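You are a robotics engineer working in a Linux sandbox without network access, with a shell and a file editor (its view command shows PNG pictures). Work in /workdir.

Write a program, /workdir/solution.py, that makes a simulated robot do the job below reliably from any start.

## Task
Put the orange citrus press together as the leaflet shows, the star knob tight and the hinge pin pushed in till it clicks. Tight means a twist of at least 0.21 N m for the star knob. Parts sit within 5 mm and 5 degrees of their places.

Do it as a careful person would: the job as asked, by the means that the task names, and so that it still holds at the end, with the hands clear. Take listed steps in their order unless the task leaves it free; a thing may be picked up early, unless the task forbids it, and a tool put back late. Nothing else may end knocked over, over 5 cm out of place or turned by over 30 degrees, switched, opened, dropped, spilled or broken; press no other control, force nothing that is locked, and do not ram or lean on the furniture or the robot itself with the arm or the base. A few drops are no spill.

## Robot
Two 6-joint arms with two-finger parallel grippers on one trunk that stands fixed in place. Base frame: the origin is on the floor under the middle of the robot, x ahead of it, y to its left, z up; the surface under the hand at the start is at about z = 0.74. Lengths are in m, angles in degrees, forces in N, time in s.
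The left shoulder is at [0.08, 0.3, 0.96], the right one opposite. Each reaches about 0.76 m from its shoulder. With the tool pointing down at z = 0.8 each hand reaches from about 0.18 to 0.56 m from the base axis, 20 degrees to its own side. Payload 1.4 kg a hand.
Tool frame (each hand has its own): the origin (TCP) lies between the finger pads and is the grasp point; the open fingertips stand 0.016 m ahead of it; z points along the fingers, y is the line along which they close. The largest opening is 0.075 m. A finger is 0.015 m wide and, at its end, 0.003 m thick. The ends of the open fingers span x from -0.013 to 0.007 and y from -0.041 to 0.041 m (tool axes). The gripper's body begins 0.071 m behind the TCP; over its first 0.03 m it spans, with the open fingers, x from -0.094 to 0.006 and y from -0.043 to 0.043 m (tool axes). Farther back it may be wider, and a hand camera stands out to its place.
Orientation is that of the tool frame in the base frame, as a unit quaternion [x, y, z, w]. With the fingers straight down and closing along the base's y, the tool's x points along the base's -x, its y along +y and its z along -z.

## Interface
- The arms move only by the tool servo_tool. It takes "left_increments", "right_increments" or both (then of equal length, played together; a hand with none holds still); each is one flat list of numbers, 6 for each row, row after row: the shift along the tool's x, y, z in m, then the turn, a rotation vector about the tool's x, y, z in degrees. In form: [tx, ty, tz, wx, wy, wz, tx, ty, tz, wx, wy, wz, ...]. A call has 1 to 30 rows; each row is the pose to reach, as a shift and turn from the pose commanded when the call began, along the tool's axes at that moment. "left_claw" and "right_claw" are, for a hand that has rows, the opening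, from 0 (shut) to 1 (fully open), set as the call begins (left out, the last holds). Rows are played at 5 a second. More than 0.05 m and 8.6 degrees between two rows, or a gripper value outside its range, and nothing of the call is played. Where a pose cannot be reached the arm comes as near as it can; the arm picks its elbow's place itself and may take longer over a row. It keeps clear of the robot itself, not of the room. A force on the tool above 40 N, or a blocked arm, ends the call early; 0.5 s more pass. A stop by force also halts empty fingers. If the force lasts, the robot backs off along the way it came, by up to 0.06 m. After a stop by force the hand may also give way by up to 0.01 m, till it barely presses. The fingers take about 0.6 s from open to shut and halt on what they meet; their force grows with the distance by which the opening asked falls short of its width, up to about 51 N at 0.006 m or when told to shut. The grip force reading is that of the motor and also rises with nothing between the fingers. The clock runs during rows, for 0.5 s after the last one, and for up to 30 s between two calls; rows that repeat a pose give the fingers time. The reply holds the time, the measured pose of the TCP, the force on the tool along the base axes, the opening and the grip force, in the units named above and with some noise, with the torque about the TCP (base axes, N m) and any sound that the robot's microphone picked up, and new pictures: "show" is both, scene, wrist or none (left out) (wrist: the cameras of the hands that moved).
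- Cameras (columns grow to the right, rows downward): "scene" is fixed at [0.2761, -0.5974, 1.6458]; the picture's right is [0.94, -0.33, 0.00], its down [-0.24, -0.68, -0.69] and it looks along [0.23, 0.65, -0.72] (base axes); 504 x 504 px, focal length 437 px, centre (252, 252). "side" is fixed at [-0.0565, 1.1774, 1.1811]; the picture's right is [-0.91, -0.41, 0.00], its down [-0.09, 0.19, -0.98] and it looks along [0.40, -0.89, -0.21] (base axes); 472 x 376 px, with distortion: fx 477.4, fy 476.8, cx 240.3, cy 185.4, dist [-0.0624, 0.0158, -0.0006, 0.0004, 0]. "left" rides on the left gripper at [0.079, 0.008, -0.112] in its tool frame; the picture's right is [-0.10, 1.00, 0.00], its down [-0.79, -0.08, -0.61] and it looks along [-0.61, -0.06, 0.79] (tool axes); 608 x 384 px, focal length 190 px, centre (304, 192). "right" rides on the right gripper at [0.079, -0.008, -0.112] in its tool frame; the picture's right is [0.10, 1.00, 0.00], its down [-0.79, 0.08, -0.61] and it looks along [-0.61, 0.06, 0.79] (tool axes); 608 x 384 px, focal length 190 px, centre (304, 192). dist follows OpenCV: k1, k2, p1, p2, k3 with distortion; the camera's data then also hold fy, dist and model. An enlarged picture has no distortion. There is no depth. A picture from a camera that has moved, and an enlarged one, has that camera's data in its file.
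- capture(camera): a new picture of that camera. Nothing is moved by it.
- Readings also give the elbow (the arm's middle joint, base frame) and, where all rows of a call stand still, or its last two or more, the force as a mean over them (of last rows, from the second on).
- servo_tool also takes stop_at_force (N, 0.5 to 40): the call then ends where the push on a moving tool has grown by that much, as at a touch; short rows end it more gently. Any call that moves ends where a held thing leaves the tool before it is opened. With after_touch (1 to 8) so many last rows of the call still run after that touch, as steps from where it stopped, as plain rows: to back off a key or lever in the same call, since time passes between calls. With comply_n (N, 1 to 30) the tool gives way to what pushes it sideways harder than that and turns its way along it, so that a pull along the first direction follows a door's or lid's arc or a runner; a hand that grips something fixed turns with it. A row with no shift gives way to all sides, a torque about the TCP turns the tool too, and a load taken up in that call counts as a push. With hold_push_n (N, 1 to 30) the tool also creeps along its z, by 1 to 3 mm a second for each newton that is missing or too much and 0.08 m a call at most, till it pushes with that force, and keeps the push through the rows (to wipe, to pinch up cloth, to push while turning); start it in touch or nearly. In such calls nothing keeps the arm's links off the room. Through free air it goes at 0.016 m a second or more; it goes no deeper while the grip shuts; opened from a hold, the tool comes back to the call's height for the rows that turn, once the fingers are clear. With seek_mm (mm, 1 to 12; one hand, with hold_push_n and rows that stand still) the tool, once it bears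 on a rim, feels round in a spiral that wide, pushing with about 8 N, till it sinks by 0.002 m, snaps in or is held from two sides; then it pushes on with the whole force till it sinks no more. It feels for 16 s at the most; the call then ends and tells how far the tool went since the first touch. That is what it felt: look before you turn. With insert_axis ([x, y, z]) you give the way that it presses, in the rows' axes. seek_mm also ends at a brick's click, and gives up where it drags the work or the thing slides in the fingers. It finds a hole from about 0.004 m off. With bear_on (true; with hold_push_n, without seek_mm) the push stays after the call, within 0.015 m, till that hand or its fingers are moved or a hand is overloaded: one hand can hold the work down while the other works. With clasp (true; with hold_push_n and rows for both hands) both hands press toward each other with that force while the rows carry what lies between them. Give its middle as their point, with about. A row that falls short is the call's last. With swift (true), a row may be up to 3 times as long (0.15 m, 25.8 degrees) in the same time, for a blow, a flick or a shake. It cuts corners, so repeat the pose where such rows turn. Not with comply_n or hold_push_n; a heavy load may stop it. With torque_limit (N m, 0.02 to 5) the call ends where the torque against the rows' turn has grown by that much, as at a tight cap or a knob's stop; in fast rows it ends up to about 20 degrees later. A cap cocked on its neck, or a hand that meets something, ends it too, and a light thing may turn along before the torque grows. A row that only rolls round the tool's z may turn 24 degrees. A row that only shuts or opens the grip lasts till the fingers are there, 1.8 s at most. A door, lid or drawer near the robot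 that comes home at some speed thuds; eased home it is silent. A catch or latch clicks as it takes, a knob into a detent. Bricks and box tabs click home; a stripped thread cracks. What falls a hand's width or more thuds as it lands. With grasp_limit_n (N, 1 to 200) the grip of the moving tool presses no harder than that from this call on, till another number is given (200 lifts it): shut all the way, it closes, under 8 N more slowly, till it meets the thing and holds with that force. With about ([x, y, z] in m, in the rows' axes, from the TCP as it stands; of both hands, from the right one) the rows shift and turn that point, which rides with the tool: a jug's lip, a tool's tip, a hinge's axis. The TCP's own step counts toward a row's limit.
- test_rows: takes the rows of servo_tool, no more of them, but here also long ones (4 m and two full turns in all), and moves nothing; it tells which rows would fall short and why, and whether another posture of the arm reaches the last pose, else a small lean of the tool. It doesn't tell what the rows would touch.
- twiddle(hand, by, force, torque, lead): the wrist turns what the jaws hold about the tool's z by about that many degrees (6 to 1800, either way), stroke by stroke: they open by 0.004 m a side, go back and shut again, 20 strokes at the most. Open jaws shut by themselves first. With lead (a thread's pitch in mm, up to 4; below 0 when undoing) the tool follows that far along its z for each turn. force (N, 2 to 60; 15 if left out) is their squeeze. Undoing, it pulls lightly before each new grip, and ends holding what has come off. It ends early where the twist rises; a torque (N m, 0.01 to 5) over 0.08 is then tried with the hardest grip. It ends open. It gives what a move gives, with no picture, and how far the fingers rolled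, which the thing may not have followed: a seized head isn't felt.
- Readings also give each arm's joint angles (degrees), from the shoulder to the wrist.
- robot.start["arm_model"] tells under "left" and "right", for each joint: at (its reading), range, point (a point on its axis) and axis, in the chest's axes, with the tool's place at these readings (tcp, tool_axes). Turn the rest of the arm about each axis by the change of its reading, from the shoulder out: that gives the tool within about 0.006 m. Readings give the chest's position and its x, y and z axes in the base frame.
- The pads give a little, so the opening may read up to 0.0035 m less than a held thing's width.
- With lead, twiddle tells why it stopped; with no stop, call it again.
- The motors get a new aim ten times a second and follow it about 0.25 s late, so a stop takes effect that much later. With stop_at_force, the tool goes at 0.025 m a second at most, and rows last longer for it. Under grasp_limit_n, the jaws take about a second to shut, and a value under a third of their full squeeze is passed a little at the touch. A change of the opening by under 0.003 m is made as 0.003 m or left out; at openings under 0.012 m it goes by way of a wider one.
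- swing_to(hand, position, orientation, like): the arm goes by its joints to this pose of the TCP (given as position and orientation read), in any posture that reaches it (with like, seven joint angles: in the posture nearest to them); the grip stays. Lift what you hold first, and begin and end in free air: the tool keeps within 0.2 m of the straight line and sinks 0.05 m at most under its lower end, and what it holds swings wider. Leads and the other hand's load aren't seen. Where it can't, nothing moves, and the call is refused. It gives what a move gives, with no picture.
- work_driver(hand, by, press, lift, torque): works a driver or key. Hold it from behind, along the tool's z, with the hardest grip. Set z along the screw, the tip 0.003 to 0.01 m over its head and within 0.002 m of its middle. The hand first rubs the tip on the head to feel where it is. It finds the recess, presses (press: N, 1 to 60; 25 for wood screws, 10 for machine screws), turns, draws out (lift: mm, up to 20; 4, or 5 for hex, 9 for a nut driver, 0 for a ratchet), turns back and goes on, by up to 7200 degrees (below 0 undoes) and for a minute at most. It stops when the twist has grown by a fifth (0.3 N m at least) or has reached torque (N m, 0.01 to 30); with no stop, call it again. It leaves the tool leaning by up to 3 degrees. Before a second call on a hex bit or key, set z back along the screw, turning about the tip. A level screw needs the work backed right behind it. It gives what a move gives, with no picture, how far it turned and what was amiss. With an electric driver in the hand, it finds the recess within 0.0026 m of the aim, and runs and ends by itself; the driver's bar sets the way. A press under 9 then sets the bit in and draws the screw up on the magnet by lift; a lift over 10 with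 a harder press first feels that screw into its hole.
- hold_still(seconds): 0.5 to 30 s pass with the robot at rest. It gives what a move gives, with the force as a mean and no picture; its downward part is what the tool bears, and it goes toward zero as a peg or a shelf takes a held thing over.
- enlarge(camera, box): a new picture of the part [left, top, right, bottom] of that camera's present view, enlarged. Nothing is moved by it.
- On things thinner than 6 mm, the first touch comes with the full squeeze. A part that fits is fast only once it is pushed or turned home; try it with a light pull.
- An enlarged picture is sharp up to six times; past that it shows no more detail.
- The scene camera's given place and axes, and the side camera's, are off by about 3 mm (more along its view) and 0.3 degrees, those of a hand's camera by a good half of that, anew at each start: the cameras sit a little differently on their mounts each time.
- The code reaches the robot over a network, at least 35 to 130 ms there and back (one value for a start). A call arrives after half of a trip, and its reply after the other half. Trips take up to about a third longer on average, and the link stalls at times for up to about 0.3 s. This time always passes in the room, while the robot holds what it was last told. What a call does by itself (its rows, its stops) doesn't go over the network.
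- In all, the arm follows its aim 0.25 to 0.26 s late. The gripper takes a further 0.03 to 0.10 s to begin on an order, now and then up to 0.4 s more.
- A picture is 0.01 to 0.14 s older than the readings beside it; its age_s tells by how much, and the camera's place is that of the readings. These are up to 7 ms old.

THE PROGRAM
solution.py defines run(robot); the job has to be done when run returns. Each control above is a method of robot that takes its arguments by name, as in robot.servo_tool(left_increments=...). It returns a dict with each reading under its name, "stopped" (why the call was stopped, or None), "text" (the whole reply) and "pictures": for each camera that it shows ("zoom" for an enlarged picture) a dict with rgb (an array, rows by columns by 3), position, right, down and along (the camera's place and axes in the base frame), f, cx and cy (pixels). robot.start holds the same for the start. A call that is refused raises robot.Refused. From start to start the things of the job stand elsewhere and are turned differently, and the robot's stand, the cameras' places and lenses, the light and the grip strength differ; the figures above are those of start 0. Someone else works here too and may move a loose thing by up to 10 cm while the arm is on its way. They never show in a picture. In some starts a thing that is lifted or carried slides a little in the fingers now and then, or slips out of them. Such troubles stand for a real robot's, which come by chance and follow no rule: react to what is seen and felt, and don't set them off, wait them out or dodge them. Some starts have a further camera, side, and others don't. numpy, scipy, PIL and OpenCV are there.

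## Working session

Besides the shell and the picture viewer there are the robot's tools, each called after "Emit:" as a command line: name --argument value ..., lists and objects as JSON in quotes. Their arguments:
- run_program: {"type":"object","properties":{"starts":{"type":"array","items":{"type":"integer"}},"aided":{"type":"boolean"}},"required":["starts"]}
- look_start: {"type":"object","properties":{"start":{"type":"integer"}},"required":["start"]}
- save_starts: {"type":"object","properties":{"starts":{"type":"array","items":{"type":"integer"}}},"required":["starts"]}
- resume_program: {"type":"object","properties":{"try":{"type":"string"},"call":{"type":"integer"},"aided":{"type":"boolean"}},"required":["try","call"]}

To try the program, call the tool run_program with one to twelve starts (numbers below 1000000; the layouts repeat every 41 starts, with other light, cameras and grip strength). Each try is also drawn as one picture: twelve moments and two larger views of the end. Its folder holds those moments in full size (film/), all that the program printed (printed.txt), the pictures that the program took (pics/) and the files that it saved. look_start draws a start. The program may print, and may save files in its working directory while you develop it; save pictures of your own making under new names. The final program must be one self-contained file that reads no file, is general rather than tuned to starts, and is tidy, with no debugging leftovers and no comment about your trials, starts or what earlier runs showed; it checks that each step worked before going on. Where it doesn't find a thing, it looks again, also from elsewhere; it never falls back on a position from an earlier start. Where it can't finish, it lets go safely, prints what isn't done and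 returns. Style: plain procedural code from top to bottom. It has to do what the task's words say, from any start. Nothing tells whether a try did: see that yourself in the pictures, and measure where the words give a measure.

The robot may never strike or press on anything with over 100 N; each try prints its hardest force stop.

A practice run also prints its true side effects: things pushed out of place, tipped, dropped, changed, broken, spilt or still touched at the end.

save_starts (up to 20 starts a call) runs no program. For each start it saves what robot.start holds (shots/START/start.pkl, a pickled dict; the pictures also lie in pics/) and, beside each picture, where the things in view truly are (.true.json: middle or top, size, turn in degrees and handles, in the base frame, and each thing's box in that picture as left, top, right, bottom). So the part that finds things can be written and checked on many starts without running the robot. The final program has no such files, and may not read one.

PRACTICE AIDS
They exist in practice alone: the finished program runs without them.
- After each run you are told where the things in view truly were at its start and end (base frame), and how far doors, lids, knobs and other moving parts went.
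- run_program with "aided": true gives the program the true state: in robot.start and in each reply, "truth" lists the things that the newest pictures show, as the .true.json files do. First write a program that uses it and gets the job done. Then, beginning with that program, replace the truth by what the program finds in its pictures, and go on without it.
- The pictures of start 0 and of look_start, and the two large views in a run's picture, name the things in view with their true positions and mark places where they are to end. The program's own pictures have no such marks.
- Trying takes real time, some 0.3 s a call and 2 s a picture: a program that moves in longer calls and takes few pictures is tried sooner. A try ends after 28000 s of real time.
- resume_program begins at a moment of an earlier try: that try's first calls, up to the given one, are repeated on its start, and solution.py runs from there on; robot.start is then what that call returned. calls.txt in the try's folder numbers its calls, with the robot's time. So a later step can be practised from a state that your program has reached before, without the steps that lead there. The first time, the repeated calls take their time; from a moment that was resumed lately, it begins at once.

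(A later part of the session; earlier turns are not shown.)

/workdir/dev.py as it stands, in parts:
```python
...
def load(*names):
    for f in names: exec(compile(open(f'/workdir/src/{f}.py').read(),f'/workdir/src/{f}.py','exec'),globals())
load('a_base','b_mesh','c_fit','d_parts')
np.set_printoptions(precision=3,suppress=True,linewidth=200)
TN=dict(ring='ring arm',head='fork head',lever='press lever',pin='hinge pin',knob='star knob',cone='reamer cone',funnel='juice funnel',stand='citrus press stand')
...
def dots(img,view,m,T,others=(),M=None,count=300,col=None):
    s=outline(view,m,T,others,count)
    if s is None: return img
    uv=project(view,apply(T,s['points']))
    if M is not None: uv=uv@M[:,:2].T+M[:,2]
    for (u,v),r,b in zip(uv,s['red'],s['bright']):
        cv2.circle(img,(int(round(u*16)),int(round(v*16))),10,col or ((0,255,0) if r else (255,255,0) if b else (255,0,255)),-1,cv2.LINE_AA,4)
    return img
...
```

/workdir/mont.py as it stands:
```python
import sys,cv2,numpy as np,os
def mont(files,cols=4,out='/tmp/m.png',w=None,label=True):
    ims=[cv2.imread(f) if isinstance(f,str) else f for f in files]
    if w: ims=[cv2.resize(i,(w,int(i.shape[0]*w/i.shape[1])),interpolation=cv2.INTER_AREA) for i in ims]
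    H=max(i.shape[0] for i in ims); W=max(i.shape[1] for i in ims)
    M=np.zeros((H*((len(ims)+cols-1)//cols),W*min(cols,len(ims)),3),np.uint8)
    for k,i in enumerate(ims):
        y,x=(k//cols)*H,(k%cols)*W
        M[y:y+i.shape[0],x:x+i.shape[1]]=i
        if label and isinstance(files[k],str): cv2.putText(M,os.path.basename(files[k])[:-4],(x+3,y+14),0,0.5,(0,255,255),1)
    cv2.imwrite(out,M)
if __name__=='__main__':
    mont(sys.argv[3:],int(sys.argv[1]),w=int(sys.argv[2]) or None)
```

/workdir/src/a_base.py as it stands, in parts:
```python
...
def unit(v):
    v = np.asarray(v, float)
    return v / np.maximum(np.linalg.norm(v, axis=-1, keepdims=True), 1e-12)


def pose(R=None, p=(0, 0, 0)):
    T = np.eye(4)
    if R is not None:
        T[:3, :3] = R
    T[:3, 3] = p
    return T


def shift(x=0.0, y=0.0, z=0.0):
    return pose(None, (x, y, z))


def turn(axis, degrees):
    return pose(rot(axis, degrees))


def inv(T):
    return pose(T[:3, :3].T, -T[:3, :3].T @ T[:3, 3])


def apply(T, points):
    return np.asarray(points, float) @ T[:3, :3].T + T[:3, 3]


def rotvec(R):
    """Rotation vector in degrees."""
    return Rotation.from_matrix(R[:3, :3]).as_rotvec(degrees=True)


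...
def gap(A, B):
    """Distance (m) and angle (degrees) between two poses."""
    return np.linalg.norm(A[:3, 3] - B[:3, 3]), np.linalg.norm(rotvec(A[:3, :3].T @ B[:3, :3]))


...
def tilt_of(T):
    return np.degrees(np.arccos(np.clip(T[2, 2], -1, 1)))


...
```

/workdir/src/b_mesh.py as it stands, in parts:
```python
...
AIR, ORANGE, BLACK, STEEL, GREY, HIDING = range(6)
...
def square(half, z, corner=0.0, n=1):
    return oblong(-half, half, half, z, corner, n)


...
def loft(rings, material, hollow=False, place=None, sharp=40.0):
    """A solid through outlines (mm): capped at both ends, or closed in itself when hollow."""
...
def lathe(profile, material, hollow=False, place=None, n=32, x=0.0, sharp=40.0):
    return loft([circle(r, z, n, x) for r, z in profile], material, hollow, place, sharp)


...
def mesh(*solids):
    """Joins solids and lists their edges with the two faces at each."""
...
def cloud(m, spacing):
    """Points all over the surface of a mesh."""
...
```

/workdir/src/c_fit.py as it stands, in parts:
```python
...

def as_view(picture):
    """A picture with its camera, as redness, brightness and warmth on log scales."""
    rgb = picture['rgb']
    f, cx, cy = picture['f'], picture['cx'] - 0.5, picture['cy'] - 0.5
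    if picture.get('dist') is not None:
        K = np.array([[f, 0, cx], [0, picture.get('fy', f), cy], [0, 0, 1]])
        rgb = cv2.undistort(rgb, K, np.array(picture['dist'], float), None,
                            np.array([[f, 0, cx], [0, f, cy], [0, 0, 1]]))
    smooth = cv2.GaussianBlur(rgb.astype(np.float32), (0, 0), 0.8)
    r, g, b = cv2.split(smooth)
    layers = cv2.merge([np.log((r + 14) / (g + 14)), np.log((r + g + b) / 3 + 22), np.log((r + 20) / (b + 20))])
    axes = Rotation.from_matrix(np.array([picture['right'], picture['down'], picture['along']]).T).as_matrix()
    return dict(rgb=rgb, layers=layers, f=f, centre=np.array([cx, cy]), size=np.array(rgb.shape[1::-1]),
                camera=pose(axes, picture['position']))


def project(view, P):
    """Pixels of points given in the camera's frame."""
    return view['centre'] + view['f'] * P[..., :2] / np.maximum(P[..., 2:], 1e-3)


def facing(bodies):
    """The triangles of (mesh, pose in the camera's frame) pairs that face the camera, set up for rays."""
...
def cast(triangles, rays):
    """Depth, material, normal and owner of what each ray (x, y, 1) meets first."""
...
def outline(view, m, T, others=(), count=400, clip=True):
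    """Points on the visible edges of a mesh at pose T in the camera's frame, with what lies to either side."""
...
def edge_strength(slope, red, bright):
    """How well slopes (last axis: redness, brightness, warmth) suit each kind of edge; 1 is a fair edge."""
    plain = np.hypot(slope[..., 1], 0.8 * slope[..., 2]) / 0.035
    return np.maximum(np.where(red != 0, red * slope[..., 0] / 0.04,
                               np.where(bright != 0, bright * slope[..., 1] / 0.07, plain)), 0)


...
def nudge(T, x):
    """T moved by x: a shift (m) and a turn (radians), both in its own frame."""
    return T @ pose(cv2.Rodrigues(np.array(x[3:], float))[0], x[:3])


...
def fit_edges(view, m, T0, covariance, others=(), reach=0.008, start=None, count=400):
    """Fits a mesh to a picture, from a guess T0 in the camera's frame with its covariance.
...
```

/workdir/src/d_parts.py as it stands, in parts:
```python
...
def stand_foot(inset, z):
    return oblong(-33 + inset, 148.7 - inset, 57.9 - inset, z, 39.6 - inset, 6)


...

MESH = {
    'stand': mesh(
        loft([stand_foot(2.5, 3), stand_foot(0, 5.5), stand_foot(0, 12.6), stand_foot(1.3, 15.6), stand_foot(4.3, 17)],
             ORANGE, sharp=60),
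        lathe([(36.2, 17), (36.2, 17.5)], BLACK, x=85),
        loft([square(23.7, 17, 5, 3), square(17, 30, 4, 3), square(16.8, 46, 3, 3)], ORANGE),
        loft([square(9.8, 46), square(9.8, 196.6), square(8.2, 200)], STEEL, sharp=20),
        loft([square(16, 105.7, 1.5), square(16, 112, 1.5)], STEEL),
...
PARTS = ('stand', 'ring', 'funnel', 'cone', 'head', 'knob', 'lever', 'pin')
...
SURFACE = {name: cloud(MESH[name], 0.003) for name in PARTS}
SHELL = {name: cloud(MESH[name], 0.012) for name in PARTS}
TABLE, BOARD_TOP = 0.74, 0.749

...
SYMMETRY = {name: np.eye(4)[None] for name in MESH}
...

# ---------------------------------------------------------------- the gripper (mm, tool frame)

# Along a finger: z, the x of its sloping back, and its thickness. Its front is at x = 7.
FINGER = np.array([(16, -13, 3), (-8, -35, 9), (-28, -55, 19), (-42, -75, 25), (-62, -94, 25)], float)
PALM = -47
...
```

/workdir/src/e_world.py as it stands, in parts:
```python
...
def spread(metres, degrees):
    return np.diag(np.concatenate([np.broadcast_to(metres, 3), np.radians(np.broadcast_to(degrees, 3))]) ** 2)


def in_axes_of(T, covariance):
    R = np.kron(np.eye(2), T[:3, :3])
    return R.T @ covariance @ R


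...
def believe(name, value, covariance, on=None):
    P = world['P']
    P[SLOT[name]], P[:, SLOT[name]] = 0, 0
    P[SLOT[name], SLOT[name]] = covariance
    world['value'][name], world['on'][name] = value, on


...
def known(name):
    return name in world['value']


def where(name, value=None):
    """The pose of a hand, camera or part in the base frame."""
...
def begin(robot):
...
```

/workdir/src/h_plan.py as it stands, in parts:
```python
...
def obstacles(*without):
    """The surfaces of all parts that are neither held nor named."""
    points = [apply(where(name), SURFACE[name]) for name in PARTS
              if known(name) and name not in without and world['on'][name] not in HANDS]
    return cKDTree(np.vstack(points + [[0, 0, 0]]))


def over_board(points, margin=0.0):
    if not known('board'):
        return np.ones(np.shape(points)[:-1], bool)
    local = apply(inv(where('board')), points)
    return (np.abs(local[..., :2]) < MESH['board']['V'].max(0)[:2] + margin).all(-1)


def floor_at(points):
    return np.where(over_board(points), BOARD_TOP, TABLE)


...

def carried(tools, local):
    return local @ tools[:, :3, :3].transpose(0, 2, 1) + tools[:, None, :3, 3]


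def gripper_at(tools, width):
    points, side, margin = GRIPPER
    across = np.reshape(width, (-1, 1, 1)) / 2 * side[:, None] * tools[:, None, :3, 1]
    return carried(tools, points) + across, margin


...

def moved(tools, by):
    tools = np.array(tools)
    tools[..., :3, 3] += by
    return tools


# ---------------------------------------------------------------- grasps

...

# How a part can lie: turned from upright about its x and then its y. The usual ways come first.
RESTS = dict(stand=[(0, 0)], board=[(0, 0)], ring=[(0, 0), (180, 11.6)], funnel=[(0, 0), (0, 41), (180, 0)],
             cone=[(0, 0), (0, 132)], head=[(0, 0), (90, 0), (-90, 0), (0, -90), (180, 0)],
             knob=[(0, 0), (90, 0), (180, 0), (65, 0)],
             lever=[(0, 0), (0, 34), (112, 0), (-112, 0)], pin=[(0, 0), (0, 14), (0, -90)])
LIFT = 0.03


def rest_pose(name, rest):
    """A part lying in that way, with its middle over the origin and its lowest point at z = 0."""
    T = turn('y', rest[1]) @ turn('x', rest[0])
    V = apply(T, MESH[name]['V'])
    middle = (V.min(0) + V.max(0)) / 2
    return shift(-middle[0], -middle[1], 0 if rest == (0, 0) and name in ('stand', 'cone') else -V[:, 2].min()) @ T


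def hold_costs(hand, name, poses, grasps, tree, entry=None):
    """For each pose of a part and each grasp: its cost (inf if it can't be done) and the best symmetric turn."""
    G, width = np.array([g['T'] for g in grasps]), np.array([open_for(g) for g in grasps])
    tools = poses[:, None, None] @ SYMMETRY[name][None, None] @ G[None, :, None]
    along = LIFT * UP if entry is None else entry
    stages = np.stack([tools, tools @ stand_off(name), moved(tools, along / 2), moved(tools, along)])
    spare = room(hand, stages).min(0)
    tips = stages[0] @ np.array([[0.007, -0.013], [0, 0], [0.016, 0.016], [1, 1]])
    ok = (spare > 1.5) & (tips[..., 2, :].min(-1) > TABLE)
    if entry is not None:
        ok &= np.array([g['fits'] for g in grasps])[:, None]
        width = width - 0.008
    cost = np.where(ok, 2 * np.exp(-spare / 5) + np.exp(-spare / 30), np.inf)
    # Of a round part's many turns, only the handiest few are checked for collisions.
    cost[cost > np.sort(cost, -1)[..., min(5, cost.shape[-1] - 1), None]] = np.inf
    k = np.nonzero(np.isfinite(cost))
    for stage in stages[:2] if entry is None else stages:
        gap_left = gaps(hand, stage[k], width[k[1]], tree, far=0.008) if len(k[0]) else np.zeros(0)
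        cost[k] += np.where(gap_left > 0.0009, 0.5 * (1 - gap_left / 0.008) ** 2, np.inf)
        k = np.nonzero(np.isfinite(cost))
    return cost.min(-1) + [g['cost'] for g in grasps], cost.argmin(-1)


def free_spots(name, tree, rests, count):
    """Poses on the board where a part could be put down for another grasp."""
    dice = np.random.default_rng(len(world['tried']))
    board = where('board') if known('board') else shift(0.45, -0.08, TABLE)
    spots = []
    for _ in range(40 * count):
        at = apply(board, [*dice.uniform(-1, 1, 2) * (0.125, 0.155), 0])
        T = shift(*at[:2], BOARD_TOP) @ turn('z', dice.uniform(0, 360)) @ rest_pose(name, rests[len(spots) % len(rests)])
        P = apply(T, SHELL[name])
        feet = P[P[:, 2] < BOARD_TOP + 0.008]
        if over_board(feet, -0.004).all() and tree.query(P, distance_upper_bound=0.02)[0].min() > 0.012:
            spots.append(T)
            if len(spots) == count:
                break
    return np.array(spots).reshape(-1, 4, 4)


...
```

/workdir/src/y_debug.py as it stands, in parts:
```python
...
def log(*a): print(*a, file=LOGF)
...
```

View /tmp/m.png

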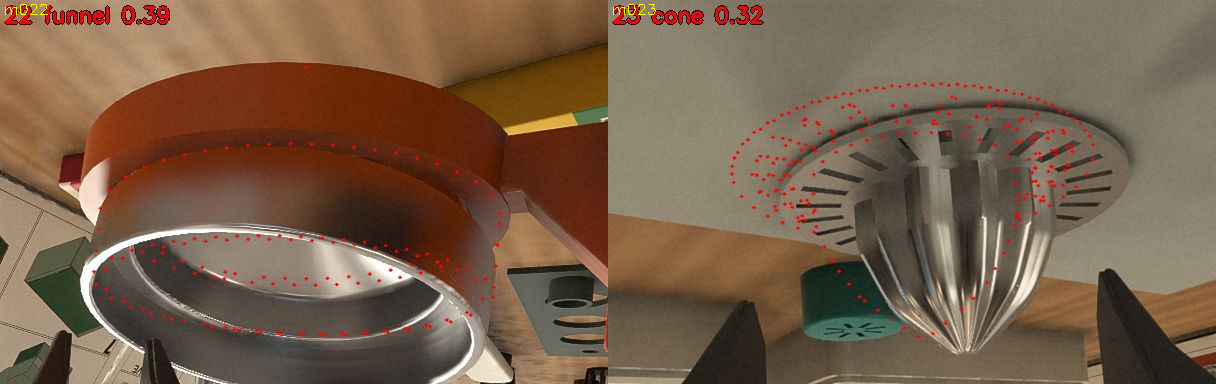

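```bash
cd /workdir; cat > src/c_match.py <<'E'


# ---------------------------------------------------------------- templates

def cue_maps(rgb):
    """For each pixel, 0 to 255: three kinds of edge in eight directions, then one map for each material's colour."""
    layers = layers_of(rgb, 0.6)
    gx, gy = (cv2.Sobel(layers, -1, *d, scale=1 / 8) for d in ((1, 0), (0, 1)))
    slopes = [gx * np.float32(np.cos(a)) + gy * np.float32(np.sin(a)) for a in np.arange(8) * np.pi / 4]
    maps = []
    for red, bright in ((1, 0), (0, 1), (0, 0)):
        g = [edge_strength(slope, red, bright) for slope in slopes]
        for k in range(8):
            pure = np.maximum(g[k] - 0.8 * np.maximum(g[k - 2], g[k - 6]), 0) ** 2
            maps.append(cv2.dilate(pure / (pure + 0.7), np.ones((3, 3))))
    return (255 * np.array(maps + colour_maps(layers))).astype(np.uint8)


def colour_maps(layers):
    redness, brightness, warmth = cv2.split(layers)
    dark = np.clip((np.percentile(brightness, 70) - brightness - 0.35) / 0.3, 0, 1)
    orange = np.clip((redness - 0.42) / 0.18, 0, 1)
    grey = np.clip((0.27 - redness) / 0.12, 0, 1) * np.clip((0.65 - warmth) / 0.25, 0, 1)
    return [0 * dark, orange, dark * (1 - orange), 0.5 * (1 - orange + grey), grey * (1 - dark)]


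def template(view, m, T, others=(), clip=True, edges=70, patches=26):
    """Points of a mesh, seen at T, at which a picture should show an edge or a colour. None if too little is seen."""
    samples = outline(view, m, T, others, 2 * edges, clip)
    if samples is None:
        return None
    P = apply(T, m['shell'])
    depth, material, normal, owner = cast(facing([(m, T)] + list(others)), P / P[:, 2:])
    seen = (owner == 0) & (depth > P[:, 2] - 0.001) & (np.abs((normal * unit(P)).sum(1)) > 0.3)
    if clip:
        seen &= ((project(view, P) > 0) & (project(view, P) < view['size'])).all(1)
    if not seen.any():
        return None
    e = np.linspace(0, len(samples['red']) - 1, edges).astype(int)
    c = np.nonzero(seen)[0][np.linspace(0, seen.sum() - 1, patches).astype(int)]
    red, bright = samples['red'][e], samples['bright'][e]
    tangent = unit(np.diff(m['V'][samples['edge'][e]], axis=1)[:, 0]) * np.where(red + bright < 0, -1, 1)[:, None]
    return dict(points=np.vstack([samples['points'][e], m['shell'][c]]), tangent=np.pad(tangent, ((0, patches), (0, 0))),
                first=np.concatenate([np.select([red != 0, bright != 0], [0, 8], 16), 24 + material[c]]))


def match(view, maps, templates, poses, reach, stride):
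    """Scores (0 to 1) of templates at poses in the camera's frame, each shifted by up to reach pixels either way."""
    points, tangent, first = (np.array([t[key] for t in templates]) for key in ('points', 'tangent', 'first'))
    uv = project(view, carried(poses, points))
    along = project(view, carried(poses, points + 0.001 * tangent)) - uv
    direction = np.round(np.arctan2(along[..., 0], -along[..., 1]) * 4 / np.pi).astype(int) % 8
    channel = np.where(first < 24, first + direction, first)
    n = int(np.ceil(reach / stride)) * stride
    windows = np.lib.stride_tricks.sliding_window_view(maps, (2 * n + 1,) * 2, (1, 2))[..., ::stride, ::stride]
    corner = np.clip(np.round(uv).astype(int) - n, 0, np.array(windows.shape[2:0:-1]) - 1)
    total = windows[channel, corner[..., 1], corner[..., 0]].sum(1, dtype=np.uint16)
    return total / (255.0 * first.shape[1]), np.arange(-n, n + 1, stride)


def resampled(view, scale, border):
    """The cue maps of a view at another scale, in a blank border, and the lens that goes with them."""
    rgb = cv2.resize(view['rgb'], None, fx=scale, fy=scale, interpolation=cv2.INTER_AREA if scale < 1 else cv2.INTER_CUBIC)
    maps = np.pad(cue_maps(rgb), ((0, 0), (border, border), (border, border)), constant_values=70)
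    return dict(f=view['f'] * scale, centre=(view['centre'] + 0.5) * scale - 0.5 + border), maps


def likely_starts(view, m, T0, S, others, count):
    """The poses around T0, within the covariance S, at which a mesh best suits the picture at a coarse scale."""
    shape = template(view, m, T0, others)
    if shape is None:
        return []
    middle = shape['points'].mean(0)
    depth = max(apply(T0, middle)[2], 0.05)
    J = np.hstack([T0[:3, :3], T0[:3, :3] @ np.cross(middle, np.eye(3))])
    ray = apply(T0, middle) / depth
    across = np.array([[1, 0, -ray[0]], [0, 1, -ray[1]]]) @ J
    C = across @ S @ across.T
    pixel = np.clip(np.ptp(m['V'], axis=0).max() / 80, 0.0007, 0.0013)
    reach = int(np.clip(3.5 * np.sqrt(np.diag(C).max()) / pixel, 3, 40))
    lens, maps = resampled(view, depth / view['f'] / pixel, 2 * reach + 4)
    gain = S @ across.T @ np.linalg.inv(C)
    draws = np.random.default_rng(1).multivariate_normal(np.zeros(6), S, 60) * np.linspace(0, 1.5, 60)[:, None]
    draws -= draws @ across.T @ gain.T
    scores, steps = match(lens, maps, [shape], np.array([nudge(T0, x) for x in draws]), reach, 1)
    shifts = pixel * np.stack(np.meshgrid(steps, steps), -1)
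    scores -= 0.004 * (shifts @ np.linalg.inv(C) * shifts).sum(-1)
    scores -= 0.002 * (draws @ np.linalg.inv(S) * draws).sum(1)[:, None, None]
    starts = []
    for _ in range(count):
        k, v, u = np.unravel_index(scores.argmax(), scores.shape)
        starts.append(moved(nudge(T0, draws[k]), [*shifts[v, u], 0]))
        scores[k] = 0
        scores[:, max(v - 1, 0):v + 2, max(u - 1, 0):u + 2] -= 0.03
    return starts
E
python3 - <<'E'
s=open('/workdir/src/c_fit.py').read()
s=s.replace('''def as_view(picture):
    """A picture with its camera, as redness, brightness and warmth on log scales."""
    rgb = picture['rgb']
    f, cx, cy = picture['f'], picture['cx'] - 0.5, picture['cy'] - 0.5
''','''def layers_of(rgb, blur=0.8):
    """Redness, brightness and warmth, on log scales."""
    r, g, b = cv2.split(cv2.GaussianBlur(rgb.astype(np.float32), (0, 0), blur))
    return cv2.merge([np.log((r + 14) / (g + 14)), np.log((r + g + b) / 3 + 22), np.log((r + 20) / (b + 20))])


def as_view(picture):
    """A picture with its camera."""
    rgb = picture['rgb']
    f, cx, cy = picture['f'], picture['cx'] - 0.5, picture['cy'] - 0.5
''')
a=s.index("    smooth = cv2.GaussianBlur(rgb.astype(np.float32), (0, 0), 0.8)"); b=s.index("    axes = Rotation.from_matrix")
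s=s[:a]+s[b:]
s=s.replace("layers=layers, f=f","layers=layers_of(rgb), f=f")
open('/workdir/src/c_fit.py','w').write(s)
s=open('/workdir/src/h_plan.py').read()
a=s.index('def carried('); b=s.index('def gripper_at')
s=s[:a]+s[b:]
a=s.index('def moved('); b=s.index('# ---------------------------------------------------------------- grasps')
s=s[:a]+s[b:]
a=s.index('# How a part can lie'); b=s.index('def hold_costs')
rests=s[a:b]; s=s[:a]+'LIFT = 0.03\n\n\n'+s[b:]
s=s.replace("SHELL[name]","MESH[name]['shell']")
open('/workdir/src/h_plan.py','w').write(s)
s=open('/workdir/src/d_parts.py').read()
s=s.replace("SHELL = {name: cloud(MESH[name], 0.012) for name in PARTS}\n","""MESH = {name: dict(m, shell=cloud(m, 0.012 if np.ptp(m['V']) > 0.07 else 0.007)) for name, m in MESH.items()}
""")
s=s.replace("\n\n# ---------------------------------------------------------------- the gripper", "\n"+rests.replace("LIFT = 0.03\n","").rstrip()+"\n\n\n# ---------------------------------------------------------------- the gripper")
open('/workdir/src/d_parts.py','w').write(s)
s=open('/workdir/src/a_base.py').read()
s=s.replace('''def rotvec(R):''','''def carried(poses, points):
    """Points as each of many poses carries them."""
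    return points @ poses[:, :3, :3].transpose(0, 2, 1) + poses[:, None, :3, 3]


def moved(poses, by):
    poses = np.array(poses)
    poses[..., :3, 3] += by
    return poses


def rotvec(R):''')
open('/workdir/src/a_base.py','w').write(s)
for f in ('f_look','i_move','j_steps'):
    s=open(f'/workdir/src/{f}.py').read().replace("SHELL[name]","MESH[name]['shell']"); open(f'/workdir/src/{f}.py','w').write(s)
s=open('/workdir/dev.py').read().replace("load('a_base','b_mesh','c_fit','d_parts')","load('a_base','b_mesh','c_fit','c_match','d_parts')"); open('/workdir/dev.py','w').write(s)
E
cat > src/g_search.py <<'E'


# ---------------------------------------------------------------- searching

PLAN_PIXEL = 0.0014
AREA = np.array([(0.15, -0.52), (0.76, 0.46)])
TEMPLATES = {}


def plan_view(views, area):
    """Pictures from one camera, joined and redrawn as if it looked straight down on the table."""
    eye = where(views[0]['frame'])
    size = np.ceil((area[1] - area[0])[::-1] / PLAN_PIXEL).astype(int)
    plan = dict(camera=pose(np.array([[0, -1, 0], [-1, 0, 0], [0, 0, -1.0]]), eye[:3, 3]), size=size,
                f=(eye[2, 3] - BOARD_TOP) / PLAN_PIXEL, centre=(area[1] - eye[:2, 3])[::-1] / PLAN_PIXEL)
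    u, v = np.meshgrid(np.arange(size[0]), np.arange(size[1]))
    P = apply(inv(eye), np.stack([area[1, 0] - PLAN_PIXEL * v, area[1, 1] - PLAN_PIXEL * u, BOARD_TOP + 0 * u], -1))
    total, weight = np.zeros((*u.shape, 3), np.float32), np.zeros(u.shape, np.float32)
    for view in views:
        uv = project(view, P).astype(np.float32)
        inside = np.clip(np.minimum(uv, view['size'] - 1 - uv).min(-1), 0, 15) * (P[..., 2] > 0.02)
        blur = max(0.3, 0.3 * PLAN_PIXEL * view['f'] / np.median(P[..., 2].clip(0.1)))
        total += inside[..., None] * cv2.remap(cv2.GaussianBlur(view['rgb'], (0, 0), blur), uv, None, cv2.INTER_CUBIC)
        weight += inside
    plan['seen'] = weight > 0
    rgb = total / np.maximum(weight, 1e-3)[..., None]
    rgb[~plan['seen']] = np.median(rgb[plan['seen']], 0) if plan['seen'].any() else 0
    plan.update(rgb=rgb, layers=layers_of(rgb, 0.6), area=area)
    plan['lens'], plan['maps'] = resampled(plan, 1, 150)
    return plan


def template_from(name, rest, azimuth, elevation):
    """The template of a part that lies in a given way, for a direction of view."""
    key = name, rest, round(azimuth / 15) % 24, round(elevation / 12)
    if key not in TEMPLATES:
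        eye = turn('z', 15 * key[2]) @ turn('y', -90 - 12 * key[3]) @ shift(0, 0, -0.7)
        m = STAND_BASE if name == 'stand' else MESH[name]
        TEMPLATES[key] = template(dict(f=1000, centre=np.zeros(2)), m, inv(eye) @ rest_pose(name, rest), clip=False)
    return TEMPLATES[key]


def candidates(plan, name, rests, count):
    """The poses on the table at which a part's templates match a plan view best."""
    eye, to_camera = plan['camera'][:3, 3], inv(plan['camera'])
    tile = min(0.14 * (eye[2] - TABLE), 0.11)
    radius = np.ptp(MESH[name]['V'], axis=0)[:2].max() / 2
    colour = dict(knob=BLACK, pin=BLACK, funnel=STEEL, cone=STEEL, board=GREY).get(name, ORANGE)
    hint = cv2.blur(plan['maps'][24 + colour, 150:-150, 150:-150] * plan['seen'], (6, 6)) > 170
    near_hint = cv2.distanceTransform(np.uint8(~hint), cv2.DIST_L2, 3) * PLAN_PIXEL
    found = []
    for rest in rests:
        lie = rest_pose(name, rest)
        height = min(apply(lie, MESH[name]['V'])[:, 2].max(), 0.07) / 2 * (name != 'stand')
        period = 360 / len(SYMMETRY[name]) if rest in ((0, 0), (180, 0)) and name != 'pin' else 360
        yaws = np.arange(0, period, 15 if name == 'funnel' else 4 if name == 'cone' and period < 360 else 0.36 / radius)
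        level = TABLE if name in ('stand', 'board') else BOARD_TOP
        turned = np.array([turn('z', yaw) @ lie for yaw in yaws])
        for x in np.arange(plan['area'][0, 0] + tile / 2, plan['area'][1, 0], tile):
            for y in np.arange(plan['area'][0, 1] + tile / 2, plan['area'][1, 1], tile):
                u, v = np.clip(project(plan, apply(to_camera, [x, y, level + height])), 0, plan['size'] - 1).astype(int)
                sight = eye - (x, y, level)
                elevation = np.degrees(np.arcsin(unit(sight)[2]))
                if near_hint[v, u] > 0.7 * (tile + radius) or elevation < 22:
                    continue
                azimuth = np.degrees(np.arctan2(sight[1], sight[0]))
                shapes = [template_from(name, rest, azimuth - yaw, elevation) for yaw in yaws]
                poses = moved(turned, (x, y, level))
                pixel = PLAN_PIXEL * (eye[2] - level - height) / (eye[2] - BOARD_TOP)
                scores, steps = match(plan['lens'], plan['maps'], shapes, to_camera @ poses, tile / 2 / pixel, 2)
                for _ in range(2):
                    k, v, u = np.unravel_index(scores.argmax(), scores.shape)
                    found.append((scores[k, v, u], moved(poses[k], -pixel * np.array([steps[v], steps[u], 0]))))
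                    scores[k, max(v - 3, 0):v + 4, max(u - 3, 0):u + 4] = 0
    found.sort(key=lambda f: -f[0])
    best = []
    for score, T in found:
        if len(best) < count and not overlaps(name, T) and all(gap(T, B)[0] > 0.012 or gap(T, B)[1] > 25 for B in best):
            best.append(T)
    return best


def overlaps(name, T):
    """Whether a part at T would take up the room of another one."""
    if name == 'board':
        return False
    near = obstacles(name).query(apply(T, MESH[name]['shell']), distance_upper_bound=0.005)[0]
    return np.isfinite(near).mean() > 0.12


def resting(name, T, metres=0.004, degrees=5):
    """How surely a part is at T, given that it lies there."""
    if name in ('stand', 'board'):
        return in_axes_of(T, spread((metres, metres, 0.0005), (0.15, 0.15, degrees / 2)))
    feet = apply(T, MESH[name]['shell'])
    on_board = over_board(feet[feet[:, 2] < feet[:, 2].min() + 0.012], -0.005)
    level = known('board') and on_board.all() and (tilt_of(T) < 4 or tilt_of(T) > 176)
    tip = 6 if not level else 1.5
    return in_axes_of(T, spread((metres, metres, 0.0015 if level else 0.004), (tip, tip, degrees)))


def colour_match(view, m, T, others):
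    """The share of a mesh's visible surface that has its colour in the picture."""
    shape = template(view, m, T, others, patches=60)
    if shape is None:
        return 0.0
    patch = shape['first'] >= 24
    u, v = np.clip(project(view, apply(T, shape['points'][patch])), 0, view['size'] - 1).astype(int).T
    if 'colours' not in view:
        view['colours'] = np.array(colour_maps(view['layers']))
    return float(view['colours'][shape['first'][patch] - 24, v, u].mean())


def search(views, plan, name, rests):
    """The best pose for a part in pictures from one camera, and its score."""
    to_camera, best = inv(where(views[0]['frame'])), (0.0, None)
    for T in candidates(plan, name, rests, 8):
        if name not in ('stand', 'board'):
            T = moved(T, (floor_at(apply(T, MESH[name]['V'].mean(0))) - BOARD_TOP)
                      * (T[:3, 3] - plan['camera'][:3, 3]) / (T[2, 3] - plan['camera'][2, 3]))
        P = apply(to_camera @ T, MESH[name]['shell'])
        view = max(views, key=lambda v: np.minimum(np.minimum(project(v, P), v['size'] - project(v, P)).min(1), 20).mean())
        view, C = (plan, inv(plan['camera'])) if name == 'board' else (view, to_camera)
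        inside = ((project(view, apply(C @ T, MESH[name]['shell'])) - view['size'] / 2) ** 2 < view['size'] ** 2 / 4).all(1)
        fitted, _, score = fit_edges(view, MESH[name], C @ T, resting(name, T), (), 0.005, count=200)
        score *= (0.4 + 0.6 * colour_match(view, MESH[name], fitted, ())) * min(1.0, 1.6 * inside.mean())
        if score > best[0]:
            best = (score, inv(C) @ fitted)
    return best
E
python3 - <<'E'
s=open('/workdir/src/d_parts.py').read()
s=s.replace("""MESH = {
    'stand': mesh(
        loft([stand_foot(2.5, 3), stand_foot(0, 5.5), stand_foot(0, 12.6), stand_foot(1.3, 15.6), stand_foot(4.3, 17)],
             ORANGE, sharp=60),
        lathe([(36.2, 17), (36.2, 17.5)], BLACK, x=85),
        loft([square(23.7, 17, 5, 3), square(17, 30, 4, 3), square(16.8, 46, 3, 3)], ORANGE),
""","""FOOT = [loft([stand_foot(2.5, 3), stand_foot(0, 5.5), stand_foot(0, 12.6), stand_foot(1.3, 15.6), stand_foot(4.3, 17)],
             ORANGE, sharp=60),
        lathe([(36.2, 17), (36.2, 17.5)], BLACK, x=85),
        loft([square(23.7, 17, 5, 3), square(17, 30, 4, 3), square(16.8, 46, 3, 3)], ORANGE)]
MESH = {
    'stand base': mesh(*FOOT),
    'stand': mesh(
        *FOOT,
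""")
open('/workdir/src/d_parts.py','w').write(s)
s=open('/workdir/src/g_search.py').read()
s=s.replace("m = STAND_BASE if name == 'stand' else MESH[name]","m = MESH.get(name + ' base', MESH[name])")
open('/workdir/src/g_search.py','w').write(s)
E
cat > tsearch.py <<'E'
from dev import *
load('e_world','f_look','g_search','h_plan'); from dev import *
Tr=pickle.load(open('truth.pkl','rb')); TN['board']='parts board'
class R: pass
def cen(n):
    V=MESH[n]['V']; lo=V.min(0)
    if n in('stand','cone'): lo[2]=0
    return (V.max(0)+lo)/2
cam=sys.argv[1]; ims=[]
for s in map(int,sys.argv[2:]):
    r=R(); r.start=pickle.load(open(f'shots/{s}/start.pkl','rb')); begin(r)
    v=as_view(r.start['pictures'][cam]); v['frame']=cam+' camera'
    t=time.time(); plan=plan_view([v],AREA); out=[f'{time.time()-t:.1f}s']
    img=np.uint8(plan['rgb'][...,::-1]).copy()
    for n in ('board','stand','ring','lever','head','funnel','cone','pin','knob'):
        t=time.time(); sc,T=search([v],plan,n,RESTS[n][:2])
        tt=Tr[s].get(TN[n])
        e=1000*np.linalg.norm(apply(T,cen(n))-tt['centre']) if tt and T is not None else -1
        out.append(f"{n}:{sc:.2f}/{e:.0f}{'!' if e>15 else ''}({time.time()-t:.0f})")
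        if sc>0.4:
            believe(n,T,resting(n,T)); dots(img,plan,MESH[n],inv(plan['camera'])@T,count=100)
    print(s,' '.join(out),flush=True); ims.append(img)
mont(ims[:6],3,w=530)
E
python3 tsearch.py scene 2 6 12 16 28 30 2>&1 | tail
```

```text
2 0.2s board:0.50/7(1) stand:0.66/9(0) ring:0.53/8(1) lever:0.58/29!(1) head:0.64/7(0) funnel:0.75/408!(0) cone:0.76/333!(0) pin:0.70/7(0) knob:0.83/6(0)
6 0.2s board:0.57/2(1) stand:0.64/4(0) ring:0.60/3(1) lever:0.79/2(1) head:0.43/2(0) funnel:0.73/2(0) cone:0.72/2(0) pin:0.78/3(0) knob:0.87/2(0)
12 0.2s board:0.55/4(1) stand:0.61/3(0) ring:0.53/4(0) lever:0.70/3(1) head:0.67/375!(0) funnel:0.70/4(0) cone:0.69/312!(0) pin:0.71/5(0) knob:0.73/6(0)
16 0.2s board:0.44/10(1) stand:0.59/14(0) ring:0.50/9(1) lever:0.54/31!(1) head:0.67/11(0) funnel:0.74/337!(0) cone:0.77/202!(0) pin:0.78/10(0) knob:0.78/13(0)
28 0.2s board:0.42/6(1) stand:0.63/5(0) ring:0.54/5(0) lever:0.58/27!(1) head:0.65/6(0) funnel:0.71/5(0) cone:0.80/188!(0) pin:0.76/5(0) knob:0.80/4(0)
30 0.2s board:0.47/426!(1) stand:0.63/8(0) ring:0.57/11(1) lever:0.70/10(1) head:0.66/10(0) funnel:0.72/235!(0) cone:0.75/322!(0) pin:0.73/11(0) knob:0.74/10(0)
```

```bash
cd /workdir; ls; wc -l src/*
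```

```text
an1.py
an2.py
dev.py
dev_models.py
err.pkl
fake.py
fitpar.py
lay.py
mk.sh
mont.py
par.json
par_new.json
pics
rect.py
runs
sheet.py
shots
solution.py
src
start0
tplan.py
truth.pkl
tsearch.py
  130 src/a_base.py
   88 src/b_mesh.py
  181 src/c_fit.py
   95 src/c_match.py
  139 src/d_parts.py
  134 src/e_world.py
   28 src/exp1.py
   17 src/exp2.py
   55 src/exp3.py
   48 src/exp4.py
  104 src/f_look.py
  129 src/g_search.py
  293 src/h_plan.py
  118 src/i_move.py
  155 src/j_steps.py
   41 src/x_motion0.py
   76 src/y_debug.py
   23 src/z_aided.py
 1854 total
```

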